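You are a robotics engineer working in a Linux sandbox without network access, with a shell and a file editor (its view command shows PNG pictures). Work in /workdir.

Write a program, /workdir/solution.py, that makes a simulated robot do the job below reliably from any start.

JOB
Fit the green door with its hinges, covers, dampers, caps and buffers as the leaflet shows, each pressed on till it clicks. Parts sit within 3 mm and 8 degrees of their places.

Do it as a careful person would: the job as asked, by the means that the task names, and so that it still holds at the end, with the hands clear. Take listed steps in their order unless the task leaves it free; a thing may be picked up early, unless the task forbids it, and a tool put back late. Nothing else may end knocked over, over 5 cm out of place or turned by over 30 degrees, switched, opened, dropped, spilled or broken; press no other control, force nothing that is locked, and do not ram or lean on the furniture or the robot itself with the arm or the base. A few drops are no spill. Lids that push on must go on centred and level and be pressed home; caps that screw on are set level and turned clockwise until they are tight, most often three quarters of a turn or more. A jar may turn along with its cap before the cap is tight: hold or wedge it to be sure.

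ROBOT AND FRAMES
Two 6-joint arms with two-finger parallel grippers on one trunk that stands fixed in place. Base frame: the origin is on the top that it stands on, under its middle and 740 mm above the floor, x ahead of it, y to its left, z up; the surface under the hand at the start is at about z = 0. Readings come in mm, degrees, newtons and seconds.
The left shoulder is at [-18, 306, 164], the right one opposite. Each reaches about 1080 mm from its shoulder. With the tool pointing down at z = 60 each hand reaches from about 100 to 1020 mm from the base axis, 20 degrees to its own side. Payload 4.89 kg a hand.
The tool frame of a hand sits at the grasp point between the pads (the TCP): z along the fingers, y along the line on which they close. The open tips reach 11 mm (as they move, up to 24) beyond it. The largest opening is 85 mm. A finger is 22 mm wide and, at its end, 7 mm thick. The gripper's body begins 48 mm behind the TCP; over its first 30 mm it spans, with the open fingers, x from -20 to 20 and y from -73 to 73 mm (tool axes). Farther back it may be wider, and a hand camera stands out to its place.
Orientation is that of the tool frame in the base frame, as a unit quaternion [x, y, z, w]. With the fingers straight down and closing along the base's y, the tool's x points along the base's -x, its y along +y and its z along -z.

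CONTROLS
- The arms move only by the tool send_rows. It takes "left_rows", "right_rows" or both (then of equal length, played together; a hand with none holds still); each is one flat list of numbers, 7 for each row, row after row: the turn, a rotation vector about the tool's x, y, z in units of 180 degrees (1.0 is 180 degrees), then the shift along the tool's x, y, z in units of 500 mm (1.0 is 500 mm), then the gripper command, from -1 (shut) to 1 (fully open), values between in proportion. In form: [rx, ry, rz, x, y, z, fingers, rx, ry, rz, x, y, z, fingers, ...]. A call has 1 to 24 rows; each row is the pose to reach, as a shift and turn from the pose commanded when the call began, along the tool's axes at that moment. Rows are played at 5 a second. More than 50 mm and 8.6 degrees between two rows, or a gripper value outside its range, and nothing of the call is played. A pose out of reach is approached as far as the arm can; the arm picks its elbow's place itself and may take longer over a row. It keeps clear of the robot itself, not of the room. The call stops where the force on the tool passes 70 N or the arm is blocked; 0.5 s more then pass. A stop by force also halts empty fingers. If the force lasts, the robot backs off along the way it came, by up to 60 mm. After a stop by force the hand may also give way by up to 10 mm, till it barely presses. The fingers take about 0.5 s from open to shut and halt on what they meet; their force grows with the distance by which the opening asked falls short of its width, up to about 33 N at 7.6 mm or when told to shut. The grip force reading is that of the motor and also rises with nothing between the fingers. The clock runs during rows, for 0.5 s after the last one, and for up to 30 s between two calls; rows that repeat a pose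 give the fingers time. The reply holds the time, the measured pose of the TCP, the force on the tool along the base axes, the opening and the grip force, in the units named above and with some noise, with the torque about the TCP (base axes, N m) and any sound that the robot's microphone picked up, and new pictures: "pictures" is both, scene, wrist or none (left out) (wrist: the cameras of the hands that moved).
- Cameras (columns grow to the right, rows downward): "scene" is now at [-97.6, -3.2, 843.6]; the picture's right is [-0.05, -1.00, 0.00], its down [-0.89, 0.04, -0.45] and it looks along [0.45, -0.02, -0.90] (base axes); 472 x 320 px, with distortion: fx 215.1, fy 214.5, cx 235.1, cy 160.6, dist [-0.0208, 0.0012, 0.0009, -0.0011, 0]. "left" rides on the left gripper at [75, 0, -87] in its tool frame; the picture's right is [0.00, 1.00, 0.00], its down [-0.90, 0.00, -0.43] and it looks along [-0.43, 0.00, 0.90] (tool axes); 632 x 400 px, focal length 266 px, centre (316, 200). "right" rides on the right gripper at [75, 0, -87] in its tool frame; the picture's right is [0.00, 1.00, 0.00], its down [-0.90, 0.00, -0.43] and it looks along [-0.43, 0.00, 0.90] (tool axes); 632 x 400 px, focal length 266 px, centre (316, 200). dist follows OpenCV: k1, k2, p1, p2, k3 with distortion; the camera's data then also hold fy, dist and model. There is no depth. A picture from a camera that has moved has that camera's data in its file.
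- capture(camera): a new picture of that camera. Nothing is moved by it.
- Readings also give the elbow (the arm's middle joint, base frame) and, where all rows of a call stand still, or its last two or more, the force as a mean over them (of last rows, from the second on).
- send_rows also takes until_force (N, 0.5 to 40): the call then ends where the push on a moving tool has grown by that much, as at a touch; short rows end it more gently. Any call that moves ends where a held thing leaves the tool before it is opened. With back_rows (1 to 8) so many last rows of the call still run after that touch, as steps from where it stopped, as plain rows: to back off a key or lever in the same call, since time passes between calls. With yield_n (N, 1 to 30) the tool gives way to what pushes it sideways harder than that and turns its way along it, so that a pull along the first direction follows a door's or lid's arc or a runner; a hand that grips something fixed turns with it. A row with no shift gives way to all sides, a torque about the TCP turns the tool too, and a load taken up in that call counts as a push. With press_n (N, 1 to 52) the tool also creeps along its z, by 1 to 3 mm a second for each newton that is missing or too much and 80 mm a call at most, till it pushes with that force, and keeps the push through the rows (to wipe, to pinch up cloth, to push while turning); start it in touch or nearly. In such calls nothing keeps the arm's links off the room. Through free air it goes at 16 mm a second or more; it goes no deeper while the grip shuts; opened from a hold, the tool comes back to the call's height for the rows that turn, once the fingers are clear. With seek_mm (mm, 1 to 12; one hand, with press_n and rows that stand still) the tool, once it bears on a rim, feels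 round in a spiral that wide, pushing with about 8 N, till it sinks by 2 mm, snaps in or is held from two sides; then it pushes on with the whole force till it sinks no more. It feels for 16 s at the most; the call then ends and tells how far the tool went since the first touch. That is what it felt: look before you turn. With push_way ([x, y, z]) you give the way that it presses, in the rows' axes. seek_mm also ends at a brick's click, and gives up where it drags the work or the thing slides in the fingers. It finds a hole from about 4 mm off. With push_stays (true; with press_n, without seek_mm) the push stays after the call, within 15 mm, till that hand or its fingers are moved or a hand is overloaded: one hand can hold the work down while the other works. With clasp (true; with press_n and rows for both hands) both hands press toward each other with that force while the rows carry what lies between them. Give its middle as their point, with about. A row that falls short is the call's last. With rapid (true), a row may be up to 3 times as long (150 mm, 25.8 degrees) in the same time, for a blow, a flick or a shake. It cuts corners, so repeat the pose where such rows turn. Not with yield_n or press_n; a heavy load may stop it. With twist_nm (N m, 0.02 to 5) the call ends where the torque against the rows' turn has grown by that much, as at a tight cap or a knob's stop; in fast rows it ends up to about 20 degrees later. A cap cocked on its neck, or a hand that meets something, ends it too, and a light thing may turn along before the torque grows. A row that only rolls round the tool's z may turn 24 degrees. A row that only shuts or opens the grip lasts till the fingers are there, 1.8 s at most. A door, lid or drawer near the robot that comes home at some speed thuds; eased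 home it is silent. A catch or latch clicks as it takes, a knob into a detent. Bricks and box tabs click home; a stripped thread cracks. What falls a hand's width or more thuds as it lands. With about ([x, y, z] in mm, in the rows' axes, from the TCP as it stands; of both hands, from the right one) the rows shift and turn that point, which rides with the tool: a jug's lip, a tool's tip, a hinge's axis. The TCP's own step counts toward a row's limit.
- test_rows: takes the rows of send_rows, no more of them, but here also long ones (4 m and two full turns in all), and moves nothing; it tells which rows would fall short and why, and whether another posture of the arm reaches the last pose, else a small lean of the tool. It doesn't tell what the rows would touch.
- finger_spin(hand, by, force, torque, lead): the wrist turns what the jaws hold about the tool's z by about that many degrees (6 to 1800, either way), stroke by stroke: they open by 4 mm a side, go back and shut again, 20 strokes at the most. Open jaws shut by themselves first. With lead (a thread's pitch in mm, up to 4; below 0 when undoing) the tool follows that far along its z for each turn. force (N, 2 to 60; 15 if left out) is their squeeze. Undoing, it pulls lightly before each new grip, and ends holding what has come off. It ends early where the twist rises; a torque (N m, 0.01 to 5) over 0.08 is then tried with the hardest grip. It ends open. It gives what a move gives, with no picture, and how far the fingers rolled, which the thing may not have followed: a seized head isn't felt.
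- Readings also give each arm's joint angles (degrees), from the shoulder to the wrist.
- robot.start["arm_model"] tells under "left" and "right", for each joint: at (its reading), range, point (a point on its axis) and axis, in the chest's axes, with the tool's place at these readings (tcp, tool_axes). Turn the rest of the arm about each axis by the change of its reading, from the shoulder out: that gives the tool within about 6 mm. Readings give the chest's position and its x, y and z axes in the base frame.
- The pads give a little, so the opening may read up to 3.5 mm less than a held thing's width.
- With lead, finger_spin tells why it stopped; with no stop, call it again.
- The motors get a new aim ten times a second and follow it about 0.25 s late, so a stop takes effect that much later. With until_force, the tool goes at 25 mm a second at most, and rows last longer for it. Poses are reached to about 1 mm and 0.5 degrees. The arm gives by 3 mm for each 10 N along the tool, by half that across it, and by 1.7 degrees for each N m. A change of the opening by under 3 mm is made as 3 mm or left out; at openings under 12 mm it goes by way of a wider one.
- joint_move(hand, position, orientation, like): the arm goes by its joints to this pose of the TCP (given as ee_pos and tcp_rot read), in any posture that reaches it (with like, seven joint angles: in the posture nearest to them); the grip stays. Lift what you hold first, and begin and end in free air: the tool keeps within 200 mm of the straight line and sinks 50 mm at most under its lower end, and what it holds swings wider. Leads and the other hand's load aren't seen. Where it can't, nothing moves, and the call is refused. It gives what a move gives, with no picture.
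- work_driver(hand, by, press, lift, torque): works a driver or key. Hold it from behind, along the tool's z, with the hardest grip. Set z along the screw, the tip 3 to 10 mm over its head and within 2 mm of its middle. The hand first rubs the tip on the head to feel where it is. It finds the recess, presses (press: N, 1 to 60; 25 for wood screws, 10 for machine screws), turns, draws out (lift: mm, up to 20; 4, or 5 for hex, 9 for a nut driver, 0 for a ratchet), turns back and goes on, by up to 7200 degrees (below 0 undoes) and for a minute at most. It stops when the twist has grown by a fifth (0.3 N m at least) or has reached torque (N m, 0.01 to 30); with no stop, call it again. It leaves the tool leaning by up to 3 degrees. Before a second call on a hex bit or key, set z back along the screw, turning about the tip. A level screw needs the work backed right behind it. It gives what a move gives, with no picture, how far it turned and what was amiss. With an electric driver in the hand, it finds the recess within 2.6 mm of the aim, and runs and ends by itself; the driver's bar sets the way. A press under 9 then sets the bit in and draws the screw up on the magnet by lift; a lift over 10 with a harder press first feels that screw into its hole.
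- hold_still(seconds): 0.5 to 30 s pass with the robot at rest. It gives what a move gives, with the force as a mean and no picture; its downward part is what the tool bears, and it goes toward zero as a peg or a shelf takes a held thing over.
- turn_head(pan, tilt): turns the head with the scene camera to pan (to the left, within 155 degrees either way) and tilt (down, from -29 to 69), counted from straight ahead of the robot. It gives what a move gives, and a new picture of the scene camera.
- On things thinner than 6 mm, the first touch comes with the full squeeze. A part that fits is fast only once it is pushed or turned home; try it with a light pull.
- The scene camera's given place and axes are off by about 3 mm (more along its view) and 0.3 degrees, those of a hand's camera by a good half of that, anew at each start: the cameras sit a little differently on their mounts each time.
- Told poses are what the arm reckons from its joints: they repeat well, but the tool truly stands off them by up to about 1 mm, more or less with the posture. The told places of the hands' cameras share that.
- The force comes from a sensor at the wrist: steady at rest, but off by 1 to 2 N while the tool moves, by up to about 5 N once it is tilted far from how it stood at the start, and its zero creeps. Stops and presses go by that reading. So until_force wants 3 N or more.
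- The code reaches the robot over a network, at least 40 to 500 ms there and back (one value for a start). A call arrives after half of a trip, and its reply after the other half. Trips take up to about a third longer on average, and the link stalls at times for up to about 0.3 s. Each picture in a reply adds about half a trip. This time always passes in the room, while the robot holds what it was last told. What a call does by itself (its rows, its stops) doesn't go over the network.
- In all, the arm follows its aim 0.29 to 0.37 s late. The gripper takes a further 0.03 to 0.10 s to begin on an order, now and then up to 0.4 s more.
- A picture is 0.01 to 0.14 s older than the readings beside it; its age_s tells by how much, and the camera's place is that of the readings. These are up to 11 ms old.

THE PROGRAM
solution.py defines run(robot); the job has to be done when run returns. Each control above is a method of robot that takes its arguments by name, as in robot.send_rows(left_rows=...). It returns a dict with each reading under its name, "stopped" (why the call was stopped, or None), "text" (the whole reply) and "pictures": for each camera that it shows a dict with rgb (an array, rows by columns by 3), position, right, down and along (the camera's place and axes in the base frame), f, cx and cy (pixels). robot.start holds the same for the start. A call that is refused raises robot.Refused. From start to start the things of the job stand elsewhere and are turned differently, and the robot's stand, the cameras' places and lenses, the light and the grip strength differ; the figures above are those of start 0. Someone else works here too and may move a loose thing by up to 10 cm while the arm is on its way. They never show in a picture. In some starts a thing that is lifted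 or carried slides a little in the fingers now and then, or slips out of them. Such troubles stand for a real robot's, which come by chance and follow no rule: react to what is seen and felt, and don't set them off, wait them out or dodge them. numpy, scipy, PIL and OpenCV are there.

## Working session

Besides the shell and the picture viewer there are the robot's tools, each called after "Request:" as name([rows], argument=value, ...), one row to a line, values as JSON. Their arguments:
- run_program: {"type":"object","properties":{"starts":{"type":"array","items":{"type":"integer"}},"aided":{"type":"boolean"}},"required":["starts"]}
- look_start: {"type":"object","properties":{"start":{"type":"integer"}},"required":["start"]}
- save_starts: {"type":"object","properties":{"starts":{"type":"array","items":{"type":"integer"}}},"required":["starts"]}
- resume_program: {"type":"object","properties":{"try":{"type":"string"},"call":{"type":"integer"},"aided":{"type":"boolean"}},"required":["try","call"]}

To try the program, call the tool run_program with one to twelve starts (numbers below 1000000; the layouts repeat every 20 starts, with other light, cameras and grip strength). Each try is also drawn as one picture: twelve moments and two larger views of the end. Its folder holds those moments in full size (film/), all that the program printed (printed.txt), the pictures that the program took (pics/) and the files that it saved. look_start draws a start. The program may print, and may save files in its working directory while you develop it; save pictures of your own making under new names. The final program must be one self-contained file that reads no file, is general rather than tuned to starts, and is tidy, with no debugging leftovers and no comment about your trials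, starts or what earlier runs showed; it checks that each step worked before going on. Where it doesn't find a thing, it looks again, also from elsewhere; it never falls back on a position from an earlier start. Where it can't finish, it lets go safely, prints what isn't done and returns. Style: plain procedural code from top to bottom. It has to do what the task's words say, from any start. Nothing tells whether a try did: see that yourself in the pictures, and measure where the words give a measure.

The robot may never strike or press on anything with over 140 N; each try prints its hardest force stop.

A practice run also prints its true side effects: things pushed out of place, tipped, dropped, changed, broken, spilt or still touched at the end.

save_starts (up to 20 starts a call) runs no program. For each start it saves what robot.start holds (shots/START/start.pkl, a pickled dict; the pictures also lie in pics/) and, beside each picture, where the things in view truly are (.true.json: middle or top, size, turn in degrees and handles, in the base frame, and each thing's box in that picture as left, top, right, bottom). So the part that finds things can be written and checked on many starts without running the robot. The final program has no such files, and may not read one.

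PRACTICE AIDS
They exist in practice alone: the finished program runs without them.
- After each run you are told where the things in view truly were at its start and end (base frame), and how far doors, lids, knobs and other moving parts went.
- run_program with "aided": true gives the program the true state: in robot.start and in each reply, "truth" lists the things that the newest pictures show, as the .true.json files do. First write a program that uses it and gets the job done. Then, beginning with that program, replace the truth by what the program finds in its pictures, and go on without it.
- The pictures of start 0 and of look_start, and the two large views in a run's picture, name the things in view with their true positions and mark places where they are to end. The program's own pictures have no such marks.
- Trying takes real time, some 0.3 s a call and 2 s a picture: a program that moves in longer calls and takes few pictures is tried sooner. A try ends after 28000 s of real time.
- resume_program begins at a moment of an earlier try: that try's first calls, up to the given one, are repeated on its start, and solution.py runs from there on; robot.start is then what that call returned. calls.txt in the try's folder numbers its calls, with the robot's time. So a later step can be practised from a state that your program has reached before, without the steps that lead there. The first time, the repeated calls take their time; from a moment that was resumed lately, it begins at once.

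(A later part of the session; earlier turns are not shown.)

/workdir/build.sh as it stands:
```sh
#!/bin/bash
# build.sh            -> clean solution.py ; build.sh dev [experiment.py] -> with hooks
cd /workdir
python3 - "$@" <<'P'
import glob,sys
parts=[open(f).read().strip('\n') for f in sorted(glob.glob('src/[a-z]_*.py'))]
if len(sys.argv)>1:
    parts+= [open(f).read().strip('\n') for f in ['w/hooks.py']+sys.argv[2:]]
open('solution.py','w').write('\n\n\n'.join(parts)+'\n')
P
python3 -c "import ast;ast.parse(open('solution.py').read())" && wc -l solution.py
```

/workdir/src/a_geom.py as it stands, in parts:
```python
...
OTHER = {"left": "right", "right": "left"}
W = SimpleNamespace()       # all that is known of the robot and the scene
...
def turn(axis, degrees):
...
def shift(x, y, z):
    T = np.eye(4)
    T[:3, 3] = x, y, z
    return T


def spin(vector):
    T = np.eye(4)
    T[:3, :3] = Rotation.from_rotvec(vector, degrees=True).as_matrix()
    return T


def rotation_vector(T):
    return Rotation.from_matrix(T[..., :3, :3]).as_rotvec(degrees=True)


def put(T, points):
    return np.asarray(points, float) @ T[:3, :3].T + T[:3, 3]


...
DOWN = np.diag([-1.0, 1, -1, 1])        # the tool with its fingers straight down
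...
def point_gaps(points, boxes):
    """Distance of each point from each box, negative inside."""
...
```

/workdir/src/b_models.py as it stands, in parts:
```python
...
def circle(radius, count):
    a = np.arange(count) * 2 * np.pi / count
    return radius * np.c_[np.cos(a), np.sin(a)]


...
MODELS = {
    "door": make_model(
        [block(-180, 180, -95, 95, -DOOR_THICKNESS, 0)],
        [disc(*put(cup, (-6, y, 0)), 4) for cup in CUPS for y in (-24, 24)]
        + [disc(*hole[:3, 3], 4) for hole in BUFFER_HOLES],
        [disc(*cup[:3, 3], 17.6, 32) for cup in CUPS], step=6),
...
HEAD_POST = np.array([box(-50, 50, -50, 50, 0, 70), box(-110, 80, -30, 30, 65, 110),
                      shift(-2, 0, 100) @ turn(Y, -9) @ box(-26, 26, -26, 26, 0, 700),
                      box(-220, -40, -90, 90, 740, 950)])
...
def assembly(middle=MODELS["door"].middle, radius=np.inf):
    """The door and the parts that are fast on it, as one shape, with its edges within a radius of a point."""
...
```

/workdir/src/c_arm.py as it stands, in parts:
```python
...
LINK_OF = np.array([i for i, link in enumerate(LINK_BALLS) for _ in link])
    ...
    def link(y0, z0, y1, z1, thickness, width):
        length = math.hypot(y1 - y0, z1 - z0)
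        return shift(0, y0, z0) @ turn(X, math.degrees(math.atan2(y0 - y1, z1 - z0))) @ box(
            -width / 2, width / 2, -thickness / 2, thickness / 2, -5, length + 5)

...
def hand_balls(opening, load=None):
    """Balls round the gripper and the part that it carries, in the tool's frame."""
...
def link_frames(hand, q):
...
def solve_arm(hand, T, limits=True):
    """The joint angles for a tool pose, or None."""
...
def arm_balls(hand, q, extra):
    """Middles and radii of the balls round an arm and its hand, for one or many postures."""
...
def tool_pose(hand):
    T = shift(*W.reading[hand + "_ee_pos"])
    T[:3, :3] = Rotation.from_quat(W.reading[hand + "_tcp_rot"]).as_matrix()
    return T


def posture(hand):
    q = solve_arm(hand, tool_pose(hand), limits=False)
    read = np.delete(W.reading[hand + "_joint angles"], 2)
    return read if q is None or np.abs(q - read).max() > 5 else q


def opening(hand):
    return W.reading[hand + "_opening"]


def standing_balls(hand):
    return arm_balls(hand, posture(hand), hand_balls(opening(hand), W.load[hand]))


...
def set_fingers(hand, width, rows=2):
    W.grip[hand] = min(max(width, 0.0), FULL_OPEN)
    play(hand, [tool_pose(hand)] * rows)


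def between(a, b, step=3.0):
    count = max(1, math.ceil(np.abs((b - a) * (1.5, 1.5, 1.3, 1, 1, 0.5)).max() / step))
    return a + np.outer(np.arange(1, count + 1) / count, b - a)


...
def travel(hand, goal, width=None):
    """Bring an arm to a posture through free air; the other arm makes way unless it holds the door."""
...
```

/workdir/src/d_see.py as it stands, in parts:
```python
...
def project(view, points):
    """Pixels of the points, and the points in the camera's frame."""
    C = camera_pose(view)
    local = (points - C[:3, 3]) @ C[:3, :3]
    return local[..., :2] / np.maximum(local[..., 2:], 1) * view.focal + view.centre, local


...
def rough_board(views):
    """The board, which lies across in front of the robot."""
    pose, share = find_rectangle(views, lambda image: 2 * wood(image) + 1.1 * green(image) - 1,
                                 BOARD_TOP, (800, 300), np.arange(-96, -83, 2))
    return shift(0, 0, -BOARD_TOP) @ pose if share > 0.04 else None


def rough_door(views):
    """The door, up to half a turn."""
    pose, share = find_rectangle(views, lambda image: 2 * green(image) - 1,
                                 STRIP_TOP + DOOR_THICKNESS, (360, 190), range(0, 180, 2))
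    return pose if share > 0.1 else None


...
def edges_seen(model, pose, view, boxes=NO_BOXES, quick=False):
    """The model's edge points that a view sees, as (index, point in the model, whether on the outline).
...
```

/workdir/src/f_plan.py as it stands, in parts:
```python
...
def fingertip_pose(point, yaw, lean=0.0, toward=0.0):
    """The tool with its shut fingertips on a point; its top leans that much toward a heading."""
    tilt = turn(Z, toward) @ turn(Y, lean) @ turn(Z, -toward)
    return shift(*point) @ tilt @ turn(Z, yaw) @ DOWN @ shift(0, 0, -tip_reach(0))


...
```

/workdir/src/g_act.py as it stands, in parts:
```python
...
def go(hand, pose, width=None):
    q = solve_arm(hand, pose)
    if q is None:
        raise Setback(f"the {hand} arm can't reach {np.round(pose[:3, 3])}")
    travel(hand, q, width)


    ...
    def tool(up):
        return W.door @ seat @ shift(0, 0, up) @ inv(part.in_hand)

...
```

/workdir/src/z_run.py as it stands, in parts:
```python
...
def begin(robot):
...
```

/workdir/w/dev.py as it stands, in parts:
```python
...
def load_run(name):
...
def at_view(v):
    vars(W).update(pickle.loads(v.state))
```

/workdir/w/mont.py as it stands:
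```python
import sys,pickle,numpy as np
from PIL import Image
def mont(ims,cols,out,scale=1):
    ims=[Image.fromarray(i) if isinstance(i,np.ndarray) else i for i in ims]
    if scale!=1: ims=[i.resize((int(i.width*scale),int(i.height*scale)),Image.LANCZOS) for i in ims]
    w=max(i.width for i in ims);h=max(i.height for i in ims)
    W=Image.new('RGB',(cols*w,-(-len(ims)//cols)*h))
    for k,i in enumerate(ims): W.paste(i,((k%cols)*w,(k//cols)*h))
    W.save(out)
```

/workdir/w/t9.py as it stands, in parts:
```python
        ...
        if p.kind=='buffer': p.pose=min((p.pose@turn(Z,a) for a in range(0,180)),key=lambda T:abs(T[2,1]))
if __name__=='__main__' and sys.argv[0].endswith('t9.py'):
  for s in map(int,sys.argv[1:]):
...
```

View /workdir/w/a.png

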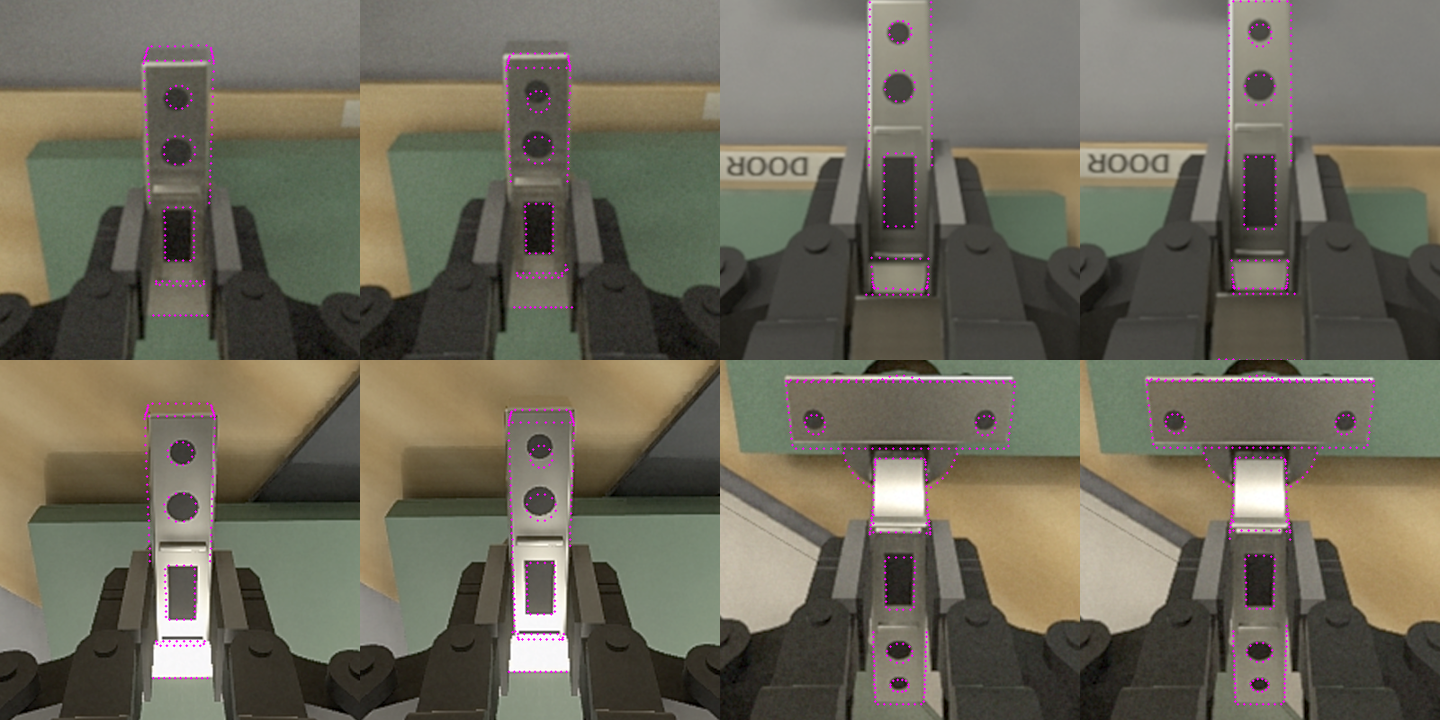

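```bash
cd /workdir && cat > w/u2.py <<'E'
exec(open('/workdir/w/dev.py').read())
import re
def show(h,tag):
    q=posture(h); m,r=arm_balls(h,q,hand_balls(opening(h))); link=np.r_[LINK_OF,np.full(len(r)-len(LINK_OF),5)]
    g=point_gaps(m,HEAD_POST)-r[:,None]; i,j=np.unravel_index(g.argmin(),g.shape)
    o,ro=standing_balls(OTHER[h]); d=norm(m[:,None]-o,axis=2)-r[:,None]-ro; a,b=np.unravel_index(d.argmin(),d.shape)
    print(tag,h,'q',q.round(),'tcp',tool_pose(h)[:3,3].round(),f'post {g.min():.0f} link{link[i]} box{j}',m[i].round(),f'other {d.min():.0f} link{link[a]}/{link[b]}',m[a].round(),o[b].round())
for run in ('011_start0',):
    vs,log=load_run(run); L=open(f'/workdir/runs/{run}/log.txt').read().split('\n')
    bad=[int(re.search(r' c(\d+)',L[i+1]).group(1)) for i,l in enumerate(L) if l.startswith('Setback') and ('sent' in l or 'row 1' in l) and '==' in L[i+1]]
    for e in log:
        if e[0]=='state' and e[1] in bad:
            vars(W).update(pickle.loads(e[2])); show('right',e[1])
            if e[1]==498: show('left',e[1])
vs,log=load_run('011_start1')
for k in (40,45,50,55):
    at_view(vs[k]); show('left',k)
    T=tool_pose('left')@shift(0,0,13); W.reading['left_ee_pos']=T[:3,3]; show('left',k)
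E
python3 w/u2.py; ls runs/011_start0/film; grep -n "" runs/011_start0/calls.txt | sed -n 384,392p
```

```text
46 right q [  68.   28.   93.  118.   92. -150.] tcp [173. 203.  93.] post 102 link1 box2 [  -7. -181.  540.] other 23 link5/0 [142. 245. 159.] [ 33. 267. 164.]
53 right q [  68.   28.   91.  118.   91. -150.] tcp [178. 222. 103.] post 98 link1 box2 [  -3. -176.  538.] other 26 link5/0 [141. 270. 139.] [ 34. 267. 164.]
60 right q [  68.   29.   91.  117.   92. -150.] tcp [176. 212.  95.] post 97 link1 box2 [  -4. -176.  537.] other 25 link5/0 [146. 254. 163.] [ 34. 267. 164.]
67 right q [  68.   30.   91.  121.   88. -149.] tcp [174. 228.  82.] post 89 link1 box2 [   3. -166.  532.] other 28 link5/0 [148. 267. 153.] [ 32. 268. 164.]
388 right q [-13. -44. 152. 106.  97.   1.] tcp [ 246. -357.  102.] post 152 link1 box2 [-192. -208.  472.] other 283 link0/5 [  95. -269.  164.] [280.  50. 200.]
389 right q [-13. -44. 152. 106.  97.   0.] tcp [ 246. -357.  102.] post 152 link1 box2 [-192. -208.  472.] other 283 link0/5 [  95. -269.  164.] [280.  50. 200.]
390 right q [-13. -44. 152. 106.  97.   0.] tcp [ 246. -357.  102.] post 152 link1 box2 [-192. -208.  472.] other 283 link0/5 [  95. -269.  164.] [280.  49. 200.]
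391 right q [-13. -44. 152. 106.  97.   0.] tcp [ 246. -357.  102.] post 152 link1 box2 [-192. -208.  472.] other 283 link0/5 [  95. -269.  164.] [280.  50. 200.]
498 right q [ 67.  37.  77. 114.  86. -38.] tcp [206. 293. 101.] post 60 link1 box2 [  24. -125.  503.] other 41 link5/0 [164. 279. 173.] [ 43. 321. 164.]
498 left q [ 10.  -5. 110. 105.  90.  -5.] tcp [472. 212. 244.] post 176 link0 box0 [ 33. 267. 164.] other 41 link0/5 [ 43. 321. 164.] [164. 279. 173.]
508 right q [ 68.  41.  82. 131.  76. -61.] tcp [160. 334.  44.] post 41 link1 box2 [  27. -103.  482.] other 14 link5/0 [151. 346. 152.] [ 52. 371. 164.]
509 right q [ 68.  41.  82. 131.  76. -61.] tcp [159. 334.  45.] post 41 link1 box2 [  27. -103.  482.] other 14 link5/0 [151. 346. 152.] [ 52. 371. 164.]
510 right q [ 68.  41.  82. 131.  76. -61.] tcp [159. 334.  45.] post 41 link1 box2 [  27. -103.  482.] other 14 link5/0 [151. 346. 152.] [ 52. 371. 164.]
568 right q [ 69.  40.  87. 144.  79. -34.] tcp [166. 346.  51.] post 43 link1 box2 [  21. -108.  487.] other 9 link5/0 [125. 310. 116.] [ 42. 322. 164.]
569 right q [ 69.  40.  87. 144.  79. -34.] tcp [166. 346.  51.] post 43 link1 box2 [  21. -108.  487.] other 9 link5/0 [125. 310. 116.] [ 42. 322. 164.]
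578 right q [ 68.  41.  83. 134.  77. -52.] tcp [162. 338.  44.] post 41 link1 box2 [  26. -103.  483.] other 18 link5/0 [132. 297. 112.] [ 43. 321. 164.]
588 right q [ 68.  41.  83. 132.  76. -59.] tcp [158. 333.  44.] post 42 link1 box2 [  26. -104.  484.] other 14 link5/0 [150. 344. 152.] [ 51. 371. 164.]
589 right q [ 68.  41.  83. 132.  76. -59.] tcp [158. 333.  44.] post 42 link1 box2 [  26. -104.  484.] other 14 link5/0 [150. 344. 152.] [ 51. 371. 164.]
590 right q [ 68.  41.  83. 132.  76. -59.] tcp [158. 333.  44.] post 42 link1 box2 [  26. -104.  484.] other 14 link5/0 [150. 344. 152.] [ 51. 371. 164.]
597 right q [ 67.  30.  93. 126.  78. -73.] tcp [153. 252.  93.] post 93 link1 box2 [   6. -168.  534.] other 20 link5/0 [137. 266. 199.] [ 34. 267. 164.]
604 right q [ 67.  37.  82. 118.  75. -88.] tcp [154. 298.  76.] post 58 link1 box2 [  24. -124.  502.] other 13 link5/0 [142. 307. 184.] [ 43. 321. 164.]
605 right q [ 67.  37.  82. 119.  75. -88.] tcp [154. 298.  77.] post 59 link1 box2 [  24. -124.  502.] other 13 link5/0 [142. 306. 184.] [ 43. 321. 164.]
617 right q [ 71.  42.  78. 125.  90. -24.] tcp [180. 330.  58.] post 33 link1 box2 [  11. -104.  481.] other 7 link5/0 [130. 320. 126.] [ 43. 321. 164.]
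627 right q [ 68.  41.  82. 131.  76. -62.] tcp [159. 334.  46.] post 42 link1 box2 [  28. -103.  483.] other 14 link5/0 [151. 345. 154.] [ 52. 371. 164.]
628 right q [ 68.  41.  82. 131.  76. -62.] tcp [159. 334.  46.] post 42 link1 box2 [  27. -103.  483.] other 14 link5/0 [150. 345. 154.] [ 52. 371. 164.]
40 left q [  77.   36.   88.  129.  106. -135.] tcp [ 147. -274.   69.] post 61 link1 box2 [-32. 145. 509.] other 23 link5/0 [ 106. -324.   97.] [  60. -420.  114.]
40 left q [  77.   37.   88.  131.  106. -135.] tcp [ 150. -275.   57.] post 55 link1 box2 [-29. 138. 504.] other 24 link5/0 [ 110. -324.   85.] [  60. -420.   64.]
45 left q [  78.   37.   86.  126.  107. -136.] tcp [ 146. -276.   69.] post 56 link1 box2 [-32. 140. 505.] other 21 link5/0 [ 105. -326.   95.] [  60. -420.  114.]
45 left q [  77.   38.   86.  127.  107. -136.] tcp [ 150. -276.   56.] post 50 link1 box2 [-29. 134. 501.] other 21 link5/0 [ 109. -326.   82.] [  60. -420.   64.]
50 left q [ 78.  37.  86. 126. 107.  45.] tcp [ 146. -276.   69.] post 55 link1 box2 [-32. 139. 504.] other 20 link5/0 [ 104. -327.   95.] [  60. -420.  114.]
50 left q [ 77.  38.  86. 127. 107.  44.] tcp [ 150. -276.   56.] post 50 link1 box2 [-30. 133. 500.] other 20 link5/0 [ 108. -327.   82.] [  60. -420.   64.]
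55 left q [  77.   36.   87.  127.  105. -135.] tcp [ 146. -274.   70.] post 60 link1 box2 [-31. 144. 508.] other 22 link5/0 [ 106. -324.   98.] [  60. -420.  114.]
55 left q [  77.   37.   87.  129.  105. -135.] tcp [ 149. -274.   57.] post 54 link1 box2 [-28. 138. 504.] other 24 link5/0 [ 109. -324.   86.] [  60. -420.   64.]
00_0s.png
01_37s.png
02_105s.png
03_157s.png
04_217s.png
05_303s.png
06_375s.png
07_519s.png
08_721s.png
09_894s.png
10_1048s.png
11_1234s.png
384:384 649.7 s send_rows
385:385 649.7 s capture
386:386 655.0 s send_rows
387:387 655.0 s capture
388:388 658.5 s send_rows
389:389 659.5 s send_rows
390:390 660.5 s send_rows
391:391 661.5 s send_rows
392:392 664.4 s send_rows
```

```bash
cd /workdir && cat > w/x3.py <<'E'
def try_poses(hand, poses):
    back, rows = inv(tool_pose(hand)), []
    for T in poses:
        step = back @ T
        rows += [*rotation_vector(step) / 180, *step[:3, 3] / 500, 1.0]
    return W.robot.test_rows(**{hand + "_rows": [float(v) for v in rows]})
def experiment(robot):
    views = begin(robot)
    W.board, W.door = rough_board(views), rough_door(views)
    travel("left", np.array([10., -5, 110, 105, 90, -5]))
    travel("right", np.array([55., 15, 95, 110, 90, -60]))
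    out = []
    for q in ([68, 41, 82, 131, 76, -61], [72, 41, 82, 131, 76, -61], [75, 28, 93, 118, 92, -150], [20, -44, 156, 106, 97, 0]):
        t = time.time()
        r = try_poses("right", link_frames("right", between(posture("right"), np.array(q, float), 9))[-1])
        print(q, {k: v for k, v in r.items() if k != "text" and v is not None}, r["text"][:900], time.time() - t)
    print(robot.start["arm_model"].keys(), robot.start["arm_model"]["left"])
E
./build.sh dev w/x3.py
```

```text
2247 solution.py
```

Request:
run_program(starts=[0])

```text
start 0: the program ran to its end; ended at 12 s after 7 calls; force stops 0; side effects: none; picture: runs/012_start0/film.png
truly, at the start (base frame, mm): green cupboard door middle [329.0, -35.0, 25.0], turned 91.0 degrees; cup hinge middle [187.0, 265.0, 17.0], turned 67.0 degrees; cup hinge middle [489.0, -292.0, 26.0], turned 91.0 degrees; cup cover middle [273.0, 358.0, 13.0], turned -137.0 degrees; cup cover middle [315.0, -402.0, 12.0], turned 145.0 degrees; hinge damper middle [375.0, 283.0, 20.0], turned -178.0 degrees; hinge damper middle [188.0, -291.0, 12.0], turned -28.0 degrees; arm cap middle [475.0, 324.0, 15.0], turned -91.0 degrees; arm cap middle [228.0, -370.0, 15.0], turned 169.0 degrees; door buffer middle [478.0, -394.0, 16.0], turned 90.0 degrees; leaflet middle [625.0, -10.0, 133.0], turned -90.0 degrees; hinge parts board middle [365.0, -10.0, 13.0], turned -90.0 degrees; new rubber mount middle [293.0, -695.0, 28.0], turned -90.0 degrees; new rubber mount middle [248.0, -695.0, 28.0], turned -90.0 degrees; new rubber mount middle [203.0, -695.0, 28.0], turned -90.0 degrees; cracked rubber mount middle [293.0, -655.0, 28.0], turned -90.0 degrees
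truly, at the end (base frame, mm): green cupboard door middle [329.0, -35.0, 25.0], turned 91.0 degrees; cup hinge middle [187.0, 265.0, 17.0], turned 67.0 degrees; cup hinge middle [489.0, -292.0, 26.0], turned 91.0 degrees; cup cover middle [273.0, 358.0, 13.0], turned -137.0 degrees; cup cover middle [315.0, -402.0, 12.0], turned 145.0 degrees; hinge damper middle [375.0, 283.0, 20.0], turned -178.0 degrees; hinge damper middle [188.0, -291.0, 12.0], turned -28.0 degrees; arm cap middle [475.0, 324.0, 15.0], turned -91.0 degrees; arm cap middle [228.0, -370.0, 15.0], turned 169.0 degrees; door buffer middle [174.0, 315.0, 7.0], turned 23.0 degrees; door buffer middle [478.0, -394.0, 16.0], turned 90.0 degrees; hinge parts board middle [365.0, -10.0, 13.0], turned -90.0 degrees; leaflet middle [625.0, -10.0, 133.0], turned -90.0 degrees
r posture reaches the last pose from here; it does with the tool turned by [-9.0, 11.0, 4.0] degrees about the base axes)', 'pictures': {}} right hand would fall short: row 5 (row 5: the arm would meet the other arm; short by 18.0 mm and 1.0 degrees; no clear posture reaches the last pose from here; it does with the tool turned by [-9.0, 11.0, 4.0] degrees about the base axes) 0.312269926071167
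[72, 41, 82, 131, 76, -61] {'right hand would fall short': 'row 4, 5 (row 4: the arm would meet the other arm; short by 32.0 mm and 2.0 degrees; no clear posture reaches the last pose from here)', 'pictures': {}} right hand would fall short: row 4, 5 (row 4: the arm would meet the other arm; short by 32.0 mm and 2.0 degrees; no clear posture reaches the last pose from here) 0.3307826519012451
[75, 28, 93, 118, 92, -150] {'right hand would fall short': 'row 4, 5 (row 4: the arm would meet the other arm; short by 16.0 mm and 7.0 degrees; no clear posture reaches the last pose from here)', 'pictures': {}} right hand would fall short: row 4, 5 (row 4: the arm would meet the other arm; short by 16.0 mm and 7.0 degrees; no clear posture reaches the last pose from here) 0.36210203170776367
[20, -44, 156, 106, 97, 0] {'right hand would fall short': "row 10 (row 10: the arm would meet the robot's body; short by 28.0 mm and 6.0 degrees; no clear posture reaches the last pose from here; it does with the tool turned by [-14.0, -5.0, 2.0] degrees about the base axes)", 'pictures': {}} right hand would fall short: row 10 (row 10: the arm would meet the robot's body; short by 28.0 mm and 6.0 degrees; no clear posture reaches the last pose from here; it does with the tool turned by [-14.0, -5.0, 2.0] degrees about the base axes) 0.3479783535003662
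dict_keys(['left', 'right']) {'at': [34.21, 14.53, 0.0, 85.94, 100.43, 89.96, 34.2], 'range': [[-170.0, 170.0], [-95.0, 112.0], [0.0, 0.0], [2.0, 164.0], [-66.0, 273.0], [-170.0, 170.0], [-175.0, 175.0]], 'point': [[60.0, 420.0, 0.0], [-17.6, 305.9, 0.0], [-17.6, 305.9, 0.0], [144.2, 354.3, 411.4], [463.0, 137.5, 340.2], [391.6, 32.5, 340.2], [474.2, -23.7, 240.1]], 'axis': [[0.0, 0.0, -1.0], [0.5623, 0.8269, 0.0], [0.0, 0.0, 0.0], [0.5623, 0.8269, 0.0], [-0.5623, -0.8269, 0.0], [0.8269, -0.5623, -0.0007], [0.001, 0.0001, 1.0]], 'slides': [False, False, False, False, False, False, False], 'tcp': [474.1, -23.8, 98.1], 'tool_axes': [[-1.0, 0.0002, 0.001], [0.0002, 1.0, -0.0001], [-0.001, -0.0001, -1.0]]}
dev: sim 11.2 real 15 cpu 1 views 0
```

```bash
cd /workdir && cat > w/x3.py <<'E'
import re
def try_poses(hand, poses):
    back, rows = inv(tool_pose(hand)), []
    for T in poses:
        step = back @ T
        rows += [*rotation_vector(step) / 180, *step[:3, 3] / 500, W.grip[hand] / 42.5 - 1]
    return W.robot.test_rows(**{hand + "_rows": [float(v) for v in rows]})["text"]
def sweep(n, low, high, out, tag):
    R = W.random; q0 = posture("right"); done = 0
    while done < n:
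        T = shift(*R.uniform(low, high)) @ spin(np.r_[R.normal(0, 22, 2), 0]) @ turn(Z, R.uniform(0, 360)) @ DOWN
        q = solve_arm("right", T, False)
        if q is None or abs(q[5] - q0[5]) > 130 or not 25 < q[4] < 155 or abs(q[5]) > 170 or not -20 < q[3] < 260: continue
        qs = q0 + np.outer(np.r_[0.2, 0.35, np.linspace(0.45, 1, 22)], q - q0)
        try: text = try_poses("right", link_frames("right", qs)[-1])
        except Exception as e: continue
        out.append((tag, qs, posture("left"), opening("left"), opening("right"), text)); done += 1
def experiment(robot):
    views = begin(robot); out = []
    W.board, W.door = rough_board(views), rough_door(views)
    set_fingers("right", 40)
    for left in ([10., -5, 110, 105, 90, -5], [-25., -25, 120, 95, 90, 0], [-70., -25, 120, 95, 90, 0]):
        try: travel("left", np.array(left))
        except Setback as e: print(e); continue
        travel("right", np.array([50., 10, 100, 110, 90, -30]))
        sweep(90, (90, 230, 20), (260, 520, 120), out, "base")
    travel("left", np.array([10., -5, 110, 105, 90, -5]))
    travel("right", np.array([10., -10, 115, 105, 90, 0]))
    sweep(120, (120, -520, 10), (260, -280, 200), out, "own")
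    sweep(70, (40, -200, 20), (170, 100, 200), out, "post")
    for pose in (fingertip_pose((330, 60, 50), 0), fingertip_pose((330, 0, 50), 70, 25, 90)):
        travel("right", np.array([10., -10, 115, 105, 90, 0]))
        go("left", pose, 0)
        p = pose[:3, 3]
        sweep(110, p - (130, 110, 0), p + (130, 20, 80), out, "hand")
    pickle.dump(out, open("sweep.pkl", "wb"))
E
./build.sh dev w/x3.py
```

```text
2266 solution.py
```

Request:
run_program(starts=[7])

```text
start 7: the program ran to its end; ended at 78 s after 602 calls; force stops 0; side effects: none; picture: runs/013_start7/film.png
truly, at the start (base frame, mm): green cupboard door middle [305.0, -11.0, 25.0], turned -112.0 degrees; cup hinge middle [189.0, 272.0, 18.0], turned 65.0 degrees; cup hinge middle [487.0, -393.0, 19.0], turned 179.0 degrees; cup cover middle [321.0, 343.0, 13.0], turned 113.0 degrees; cup cover middle [254.0, -231.0, 13.0], turned -32.0 degrees; hinge damper middle [476.0, 348.0, 20.0], turned -47.0 degrees; hinge damper middle [291.0, -315.0, 20.0], turned -178.0 degrees; arm cap middle [236.0, 357.0, 15.0], turned 61.0 degrees; arm cap middle [363.0, -337.0, 15.0], turned 59.0 degrees; door buffer middle [345.0, 252.0, 16.0], turned -25.0 degrees; door buffer middle [531.0, -262.0, 7.0], turned -30.0 degrees; leaflet middle [625.0, -10.0, 133.0], turned -90.0 degrees; hinge parts board middle [365.0, -10.0, 13.0], turned -90.0 degrees; leaflet middle [559.0, -850.0, 133.0], turned -90.0 degrees; pad plate middle [395.0, -725.0, 5.0], turned -90.0 degrees; cracked rubber mount middle [293.0, -655.0, 28.0], turned -90.0 degrees
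truly, at the end (base frame, mm): green cupboard door middle [305.0, -11.0, 25.0], turned -112.0 degrees; cup hinge middle [189.0, 272.0, 18.0], turned 65.0 degrees; cup hinge middle [487.0, -393.0, 19.0], turned 179.0 degrees; cup cover middle [321.0, 343.0, 13.0], turned 113.0 degrees; cup cover middle [254.0, -231.0, 13.0], turned -32.0 degrees; hinge damper middle [476.0, 348.0, 20.0], turned -47.0 degrees; hinge damper middle [291.0, -315.0, 20.0], turned -178.0 degrees; arm cap middle [236.0, 357.0, 15.0], turned 61.0 degrees; arm cap middle [363.0, -337.0, 15.0], turned 59.0 degrees; door buffer middle [345.0, 252.0, 16.0], turned -25.0 degrees; door buffer middle [531.0, -262.0, 7.0], turned -30.0 degrees; hinge parts board middle [365.0, -10.0, 13.0], turned -90.0 degrees; leaflet middle [625.0, -10.0, 133.0], turned -90.0 degrees
the left arm did not get where it was sent: stopped in row 4 (left hand): the arm was blocked (forearm on something outside); the commanded pose is now the measured one
dev: sim 68.0 real 364 cpu 3 views 0
```

```bash
cd /workdir && cat > w/u3.py <<'E'
exec(open('/workdir/w/dev.py').read())
import re,collections
D=pickle.load(open('/workdir/runs/013_start7/sweep.pkl','rb'))
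rows=[]
for tag,qs,ql,ol,orr,text in D:
    m=re.search(r'\(row (\d+): ([^;]*);',text)
    k=int(m.group(1))-1 if m else len(qs); why=m.group(2) if m else 'ok'
    rows.append((tag,qs,ql,ol,orr,k,why))
print(collections.Counter((r[0],r[6]) for r in rows))
def gaps(q,ql,ol,orr):
    m,r=arm_balls('right',q,hand_balls(orr)); link=np.r_[LINK_OF,np.full(len(r)-len(LINK_OF),5)]
    o,ro=arm_balls('left',ql,hand_balls(ol))
    return m,r,o,ro,link
for tag in ('base','hand'):
    out=[];ok=[]
    for t,qs,ql,ol,orr,k,why in rows:
        if t!=tag: continue
        if 'other' in why and k>2:
            m,r,o,ro,link=gaps(qs[k],ql,ol,orr); d=norm(m[:,None]-o,axis=2)-r[:,None]-ro; a,b=np.unravel_index(d.argmin(),d.shape)
            out.append((round(d.min()),int(link[a]),int(a),int(link[b]),int(b)))
        if k>3:
            m,r,o,ro,link=gaps(qs[k-1],ql,ol,orr); d=norm(m[:,None]-o,axis=2)-r[:,None]-ro; ok.append(round(d.min()))
    print(tag,'first bad',sorted(out)[::-1][:40]); print('  pct',np.percentile([o[0] for o in out],[5,25,50,75,95]),'last ok',np.percentile(ok,[0,5,25,50]))
for tag in ('own','post'):
    print(tag)
    for t,qs,ql,ol,orr,k,why in rows:
        if t==tag and why!='ok' and k>2:
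            q=qs[k]; m,r,o,ro,link=gaps(q,ql,ol,orr); g=point_gaps(m,HEAD_POST)-r[:,None]; 
            d=norm(m[:,None]-m,axis=2)-r[:,None]-r; d[~((link[:,None]<=1)&(link>=3))]=999; a,b=np.unravel_index(d.argmin(),d.shape)
            rows_=f"{why[-12:]} e{q[2]:.0f} l{q[1]:.0f} post{g.min():.0f}/{np.unravel_index(g.argmin(),g.shape)[1]} self{d.min():.0f} {a}/{b}"
            if tag=='post' and g.min()>8 or tag=='own' and (d.min()>8 and q[2]<156): print('  ',rows_)
print([ (i,int(l)) for i,l in enumerate(LINK_OF)][::3])
E
python3 w/u3.py | cut -c1-900 | head -90
```

```text
Counter({('base', 'the arm would meet the other arm'): 154, ('hand', 'ok'): 141, ('own', "the arm would meet the robot's body"): 79, ('hand', 'the arm would meet the other arm'): 77, ('post', 'ok'): 50, ('own', 'ok'): 41, ('base', 'ok'): 26, ('post', "the arm would meet the robot's body"): 17, ('post', 'the arm would meet the other arm'): 2, ('hand', "the arm would meet the robot's body"): 2, ('post', 'joint 6 at its end (1 is at the shoulder)'): 1})
base first bad [(18, 5, 43, 1, 8), (17, 5, 50, 0, 6), (17, 4, 40, 0, 6), (16, 5, 51, 0, 6), (15, 5, 50, 0, 6), (15, 5, 50, 0, 4), (14, 5, 43, 0, 5), (14, 5, 43, 0, 5), (13, 3, 35, 5, 43), (13, 3, 32, 1, 8), (12, 5, 50, 0, 6), (12, 3, 33, 1, 8), (11, 5, 51, 0, 6), (11, 5, 50, 0, 6), (11, 5, 45, 0, 6), (11, 5, 45, 0, 3), (10, 5, 50, 0, 6), (10, 5, 50, 0, 6), (10, 5, 46, 0, 6), (10, 5, 43, 0, 4), (10, 4, 36, 3, 32), (9, 5, 43, 0, 6), (9, 5, 43, 0, 5), (8, 5, 51, 0, 6), (8, 5, 50, 0, 6), (8, 5, 50, 0, 6), (8, 5, 50, 0, 6), (8, 5, 45, 0, 6), (8, 5, 45, 0, 5), (8, 4, 36, 1, 8), (7, 5, 51, 0, 6), (7, 5, 50, 0, 6), (7, 5, 50, 0, 6), (7, 5, 45, 0, 6), (7, 5, 45, 0, 4), (7, 5, 43, 0, 6), (6, 5, 51, 0, 6), (6, 5, 51, 0, 6), (6, 5, 50, 0, 6), (6, 5, 45, 0, 4)]
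  pct [-14.  -6.   1.   7.  14.] last ok [-14.    -8.55   3.    10.  ]
hand first bad [(-3, 4, 38, 3, 35), (-4, 4, 37, 4, 36), (-4, 3, 34, 4, 36), (-5, 4, 37, 4, 36), (-5, 3, 32, 4, 36), (-6, 5, 43, 4, 38), (-6, 4, 37, 4, 36), (-6, 3, 34, 4, 36), (-6, 3, 33, 4, 36), (-7, 4, 38, 4, 36), (-8, 3, 35, 4, 36), (-9, 5, 43, 5, 45), (-9, 5, 43, 4, 38), (-9, 3, 35, 4, 36), (-10, 5, 51, 5, 46), (-10, 5, 43, 4, 39), (-10, 5, 43, 4, 38), (-10, 5, 43, 4, 38), (-10, 4, 38, 4, 36), (-10, 4, 38, 3, 35), (-10, 3, 35, 4, 36), (-10, 3, 32, 4, 36), (-11, 3, 33, 4, 36), (-12, 5, 50, 4, 39), (-12, 5, 45, 4, 38), (-12, 4, 38, 4, 36), (-13, 5, 45, 4, 38), (-13, 5, 43, 4, 38), (-13, 4, 36, 3, 35), (-14, 5, 43, 4, 39), (-14, 4, 39, 3, 35), (-14, 3, 35, 3, 35), (-14, 3, 35, 3, 35), (-15, 4, 36, 3, 35), (-16, 3, 35, 3, 35), (-18, 5, 50, 4, 39), (-18, 5, 43, 4, 38), (-19, 5, 43, 4, 40), (-19, 4, 36, 3, 35), (-20, 5, 45, 5, 43)]
  pct [-44.8 -32.  -19.  -10.   -5. ] last ok [-59.   -44.1  -29.25 -11.5 ]
own
   robot's body e138 l-29 post174/0 self17 4/49
   robot's body e137 l-46 post32/2 self12 6/53
   robot's body e142 l-57 post3/2 self24 6/51
   robot's body e140 l-55 post-13/2 self22 6/51
   robot's body e151 l-76 post174/0 self8 6/43
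   robot's body e136 l-48 post53/2 self12 6/53
   robot's body e133 l-38 post78/2 self13 6/53
   robot's body e153 l-30 post92/2 self14 6/50
   robot's body e139 l-41 post55/2 self13 6/53
   robot's body e141 l-55 post-8/2 self11 6/53
   robot's body e156 l-64 post176/0 self12 5/46
   robot's body e152 l-25 post118/2 self16 6/50
   robot's body e143 l-62 post177/0 self13 6/51
   robot's body e140 l-45 post174/0 self15 3/49
   robot's body e142 l-16 post172/2 self10 6/53
   robot's body e143 l-55 post-11/2 self68 6/43
   robot's body e147 l-72 post90/2 self12 6/43
   robot's body e149 l-21 post178/1 self29 1/49
   robot's body e142 l1 post174/0 self27 2/53
   robot's body e154 l-50 post160/2 self13 6/43
   robot's body e141 l-30 post142/2 self15 5/47
   robot's body e140 l-53 post-11/2 self100 5/47
   robot's body e152 l-46 post5/2 self16 5/46
   robot's body e152 l-32 post103/2 self8 6/46
   robot's body e152 l-51 post180/0 self9 3/47
   robot's body e147 l-49 post103/2 self10 6/51
   robot's body e147 l-47 post1/2 self16 6/51
   robot's body e148 l-26 post158/2 self10 6/43
   robot's body e153 l-29 post140/2 self16 5/46
   robot's body e145 l-35 post72/2 self9 4/47
   robot's body e135 l-52 post11/2 self10 5/49
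   robot's body e137 l-48 post16/2 self21 6/53
   robot's body e138 l-43 post41/2 self14 6/49
   robot's body e144 l-42 post64/2 self12 6/51
   robot's body e151 l-53 post9/2 self12 6/43
   robot's body e150 l-63 post174/0 self10 5/43
   robot's body e143 l-37 post243/2 self14 6/51
   robot's body e134 l-23 post124/2 self10 5/49
   robot's body e138 l-40 post34/2 self20 6/53
   robot's body e148 l-49 post7/2 self12 6/47
   robot's body e145 l-49 post190/2 self10 3/47
   robot's body e139 l-54 post-10/2 self16 5/53
   robot's body e132 l-48 post290/2 self12 6/53
   robot's body e155 l-15 post167/2 self23 6/46
   robot's body e140 l-52 post174/0 self12 5/51
   robot's body e143 l-53 post1/2 self10 5/47
post
   robot's body e159 l-60 post105/1 self27 6/43
   robot's body e159 l-74 post129/1 self12 6/43
   robot's body e139 l-46 post164/2 self5 6/49
   robot's body e160 l-17 post100/0 self27 7/32
   robot's body e159 l-32 post35/0 self36 7/32
   he other arm e101 l28 post21/2 self278 14/32
   he shoulder) e105 l16 post15/2 self273 13/32
   robot's body e152 l-43 post111/0 self6 6/43
   robot's body e154 l-53 post123/1 self8 6/43
[(0, 0), (3, 0), (6, 0), (9, 1), (12, 1), (15, 1), (18, 1), (21, 2), (24, 2), (27, 2), (30, 2), (33, 3), (36, 4), (39, 4)]
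```

```bash
cd /workdir && cat > w/u1.py <<'E'
exec(open('/workdir/w/dev.py').read())
def crop(v,pts,c,r,size=440):
    uv=project(v,pts)[0]; c=project(v,c)[0]; sc=size/(2*r)
    A=np.array([[sc,0,size/2-c[0]*sc],[0,sc,size/2-c[1]*sc]])
    im=cv2.warpAffine(v.rgb,A,(size,size),flags=cv2.INTER_CUBIC); im=(255*(im/255.)**0.7).astype(np.uint8)
    for p in uv@A[:,:2].T+A[:,2]: cv2.circle(im,(int(round(p[0])),int(round(p[1]))),1,(255,0,255),-1)
    return im
if __name__=='__main__':
  ims=[]
  vs,log=load_run('011_start0')
  v=vs[31]; at_view(v); p=W.load[v.camera]; T=v.tool@p.in_hand; a=SimpleNamespace(**{**vars(v),'boxes':v.bare})
  ims.append(crop(v,put(T,edges_seen(MODELS['hinge'],T,a)[1]),put(T,(60,0,22)),65))
  v=vs[53]; at_view(v); p=W.load[v.camera]; T=v.tool@p.in_hand; a=SimpleNamespace(**{**vars(v),'boxes':v.bare})
  ims.append(crop(v,put(T,edges_seen(MODELS['hinge'],T,a)[1]),put(T,(55,0,22)),85))
  v=vs[87]; at_view(v); p=W.load[v.camera]; T=v.tool@p.in_hand; a=SimpleNamespace(**{**vars(v),'boxes':v.bare})
  ims.append(crop(v,put(T,edges_seen(MODELS['damper'],T,a)[1]),put(T,(0,0,0)),65))
  at_view(vs[123]); 
  for k in (120,121,122):
    v=vs[k]; m=assembly(); ims.append(crop(v,put(W.door,edges_seen(m,W.door,v)[1]),put(W.door,(158,-73,0)),70))
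  mont(ims,3,'w/a.png')
E
python3 w/u1.py
```

```text
(no output)
```

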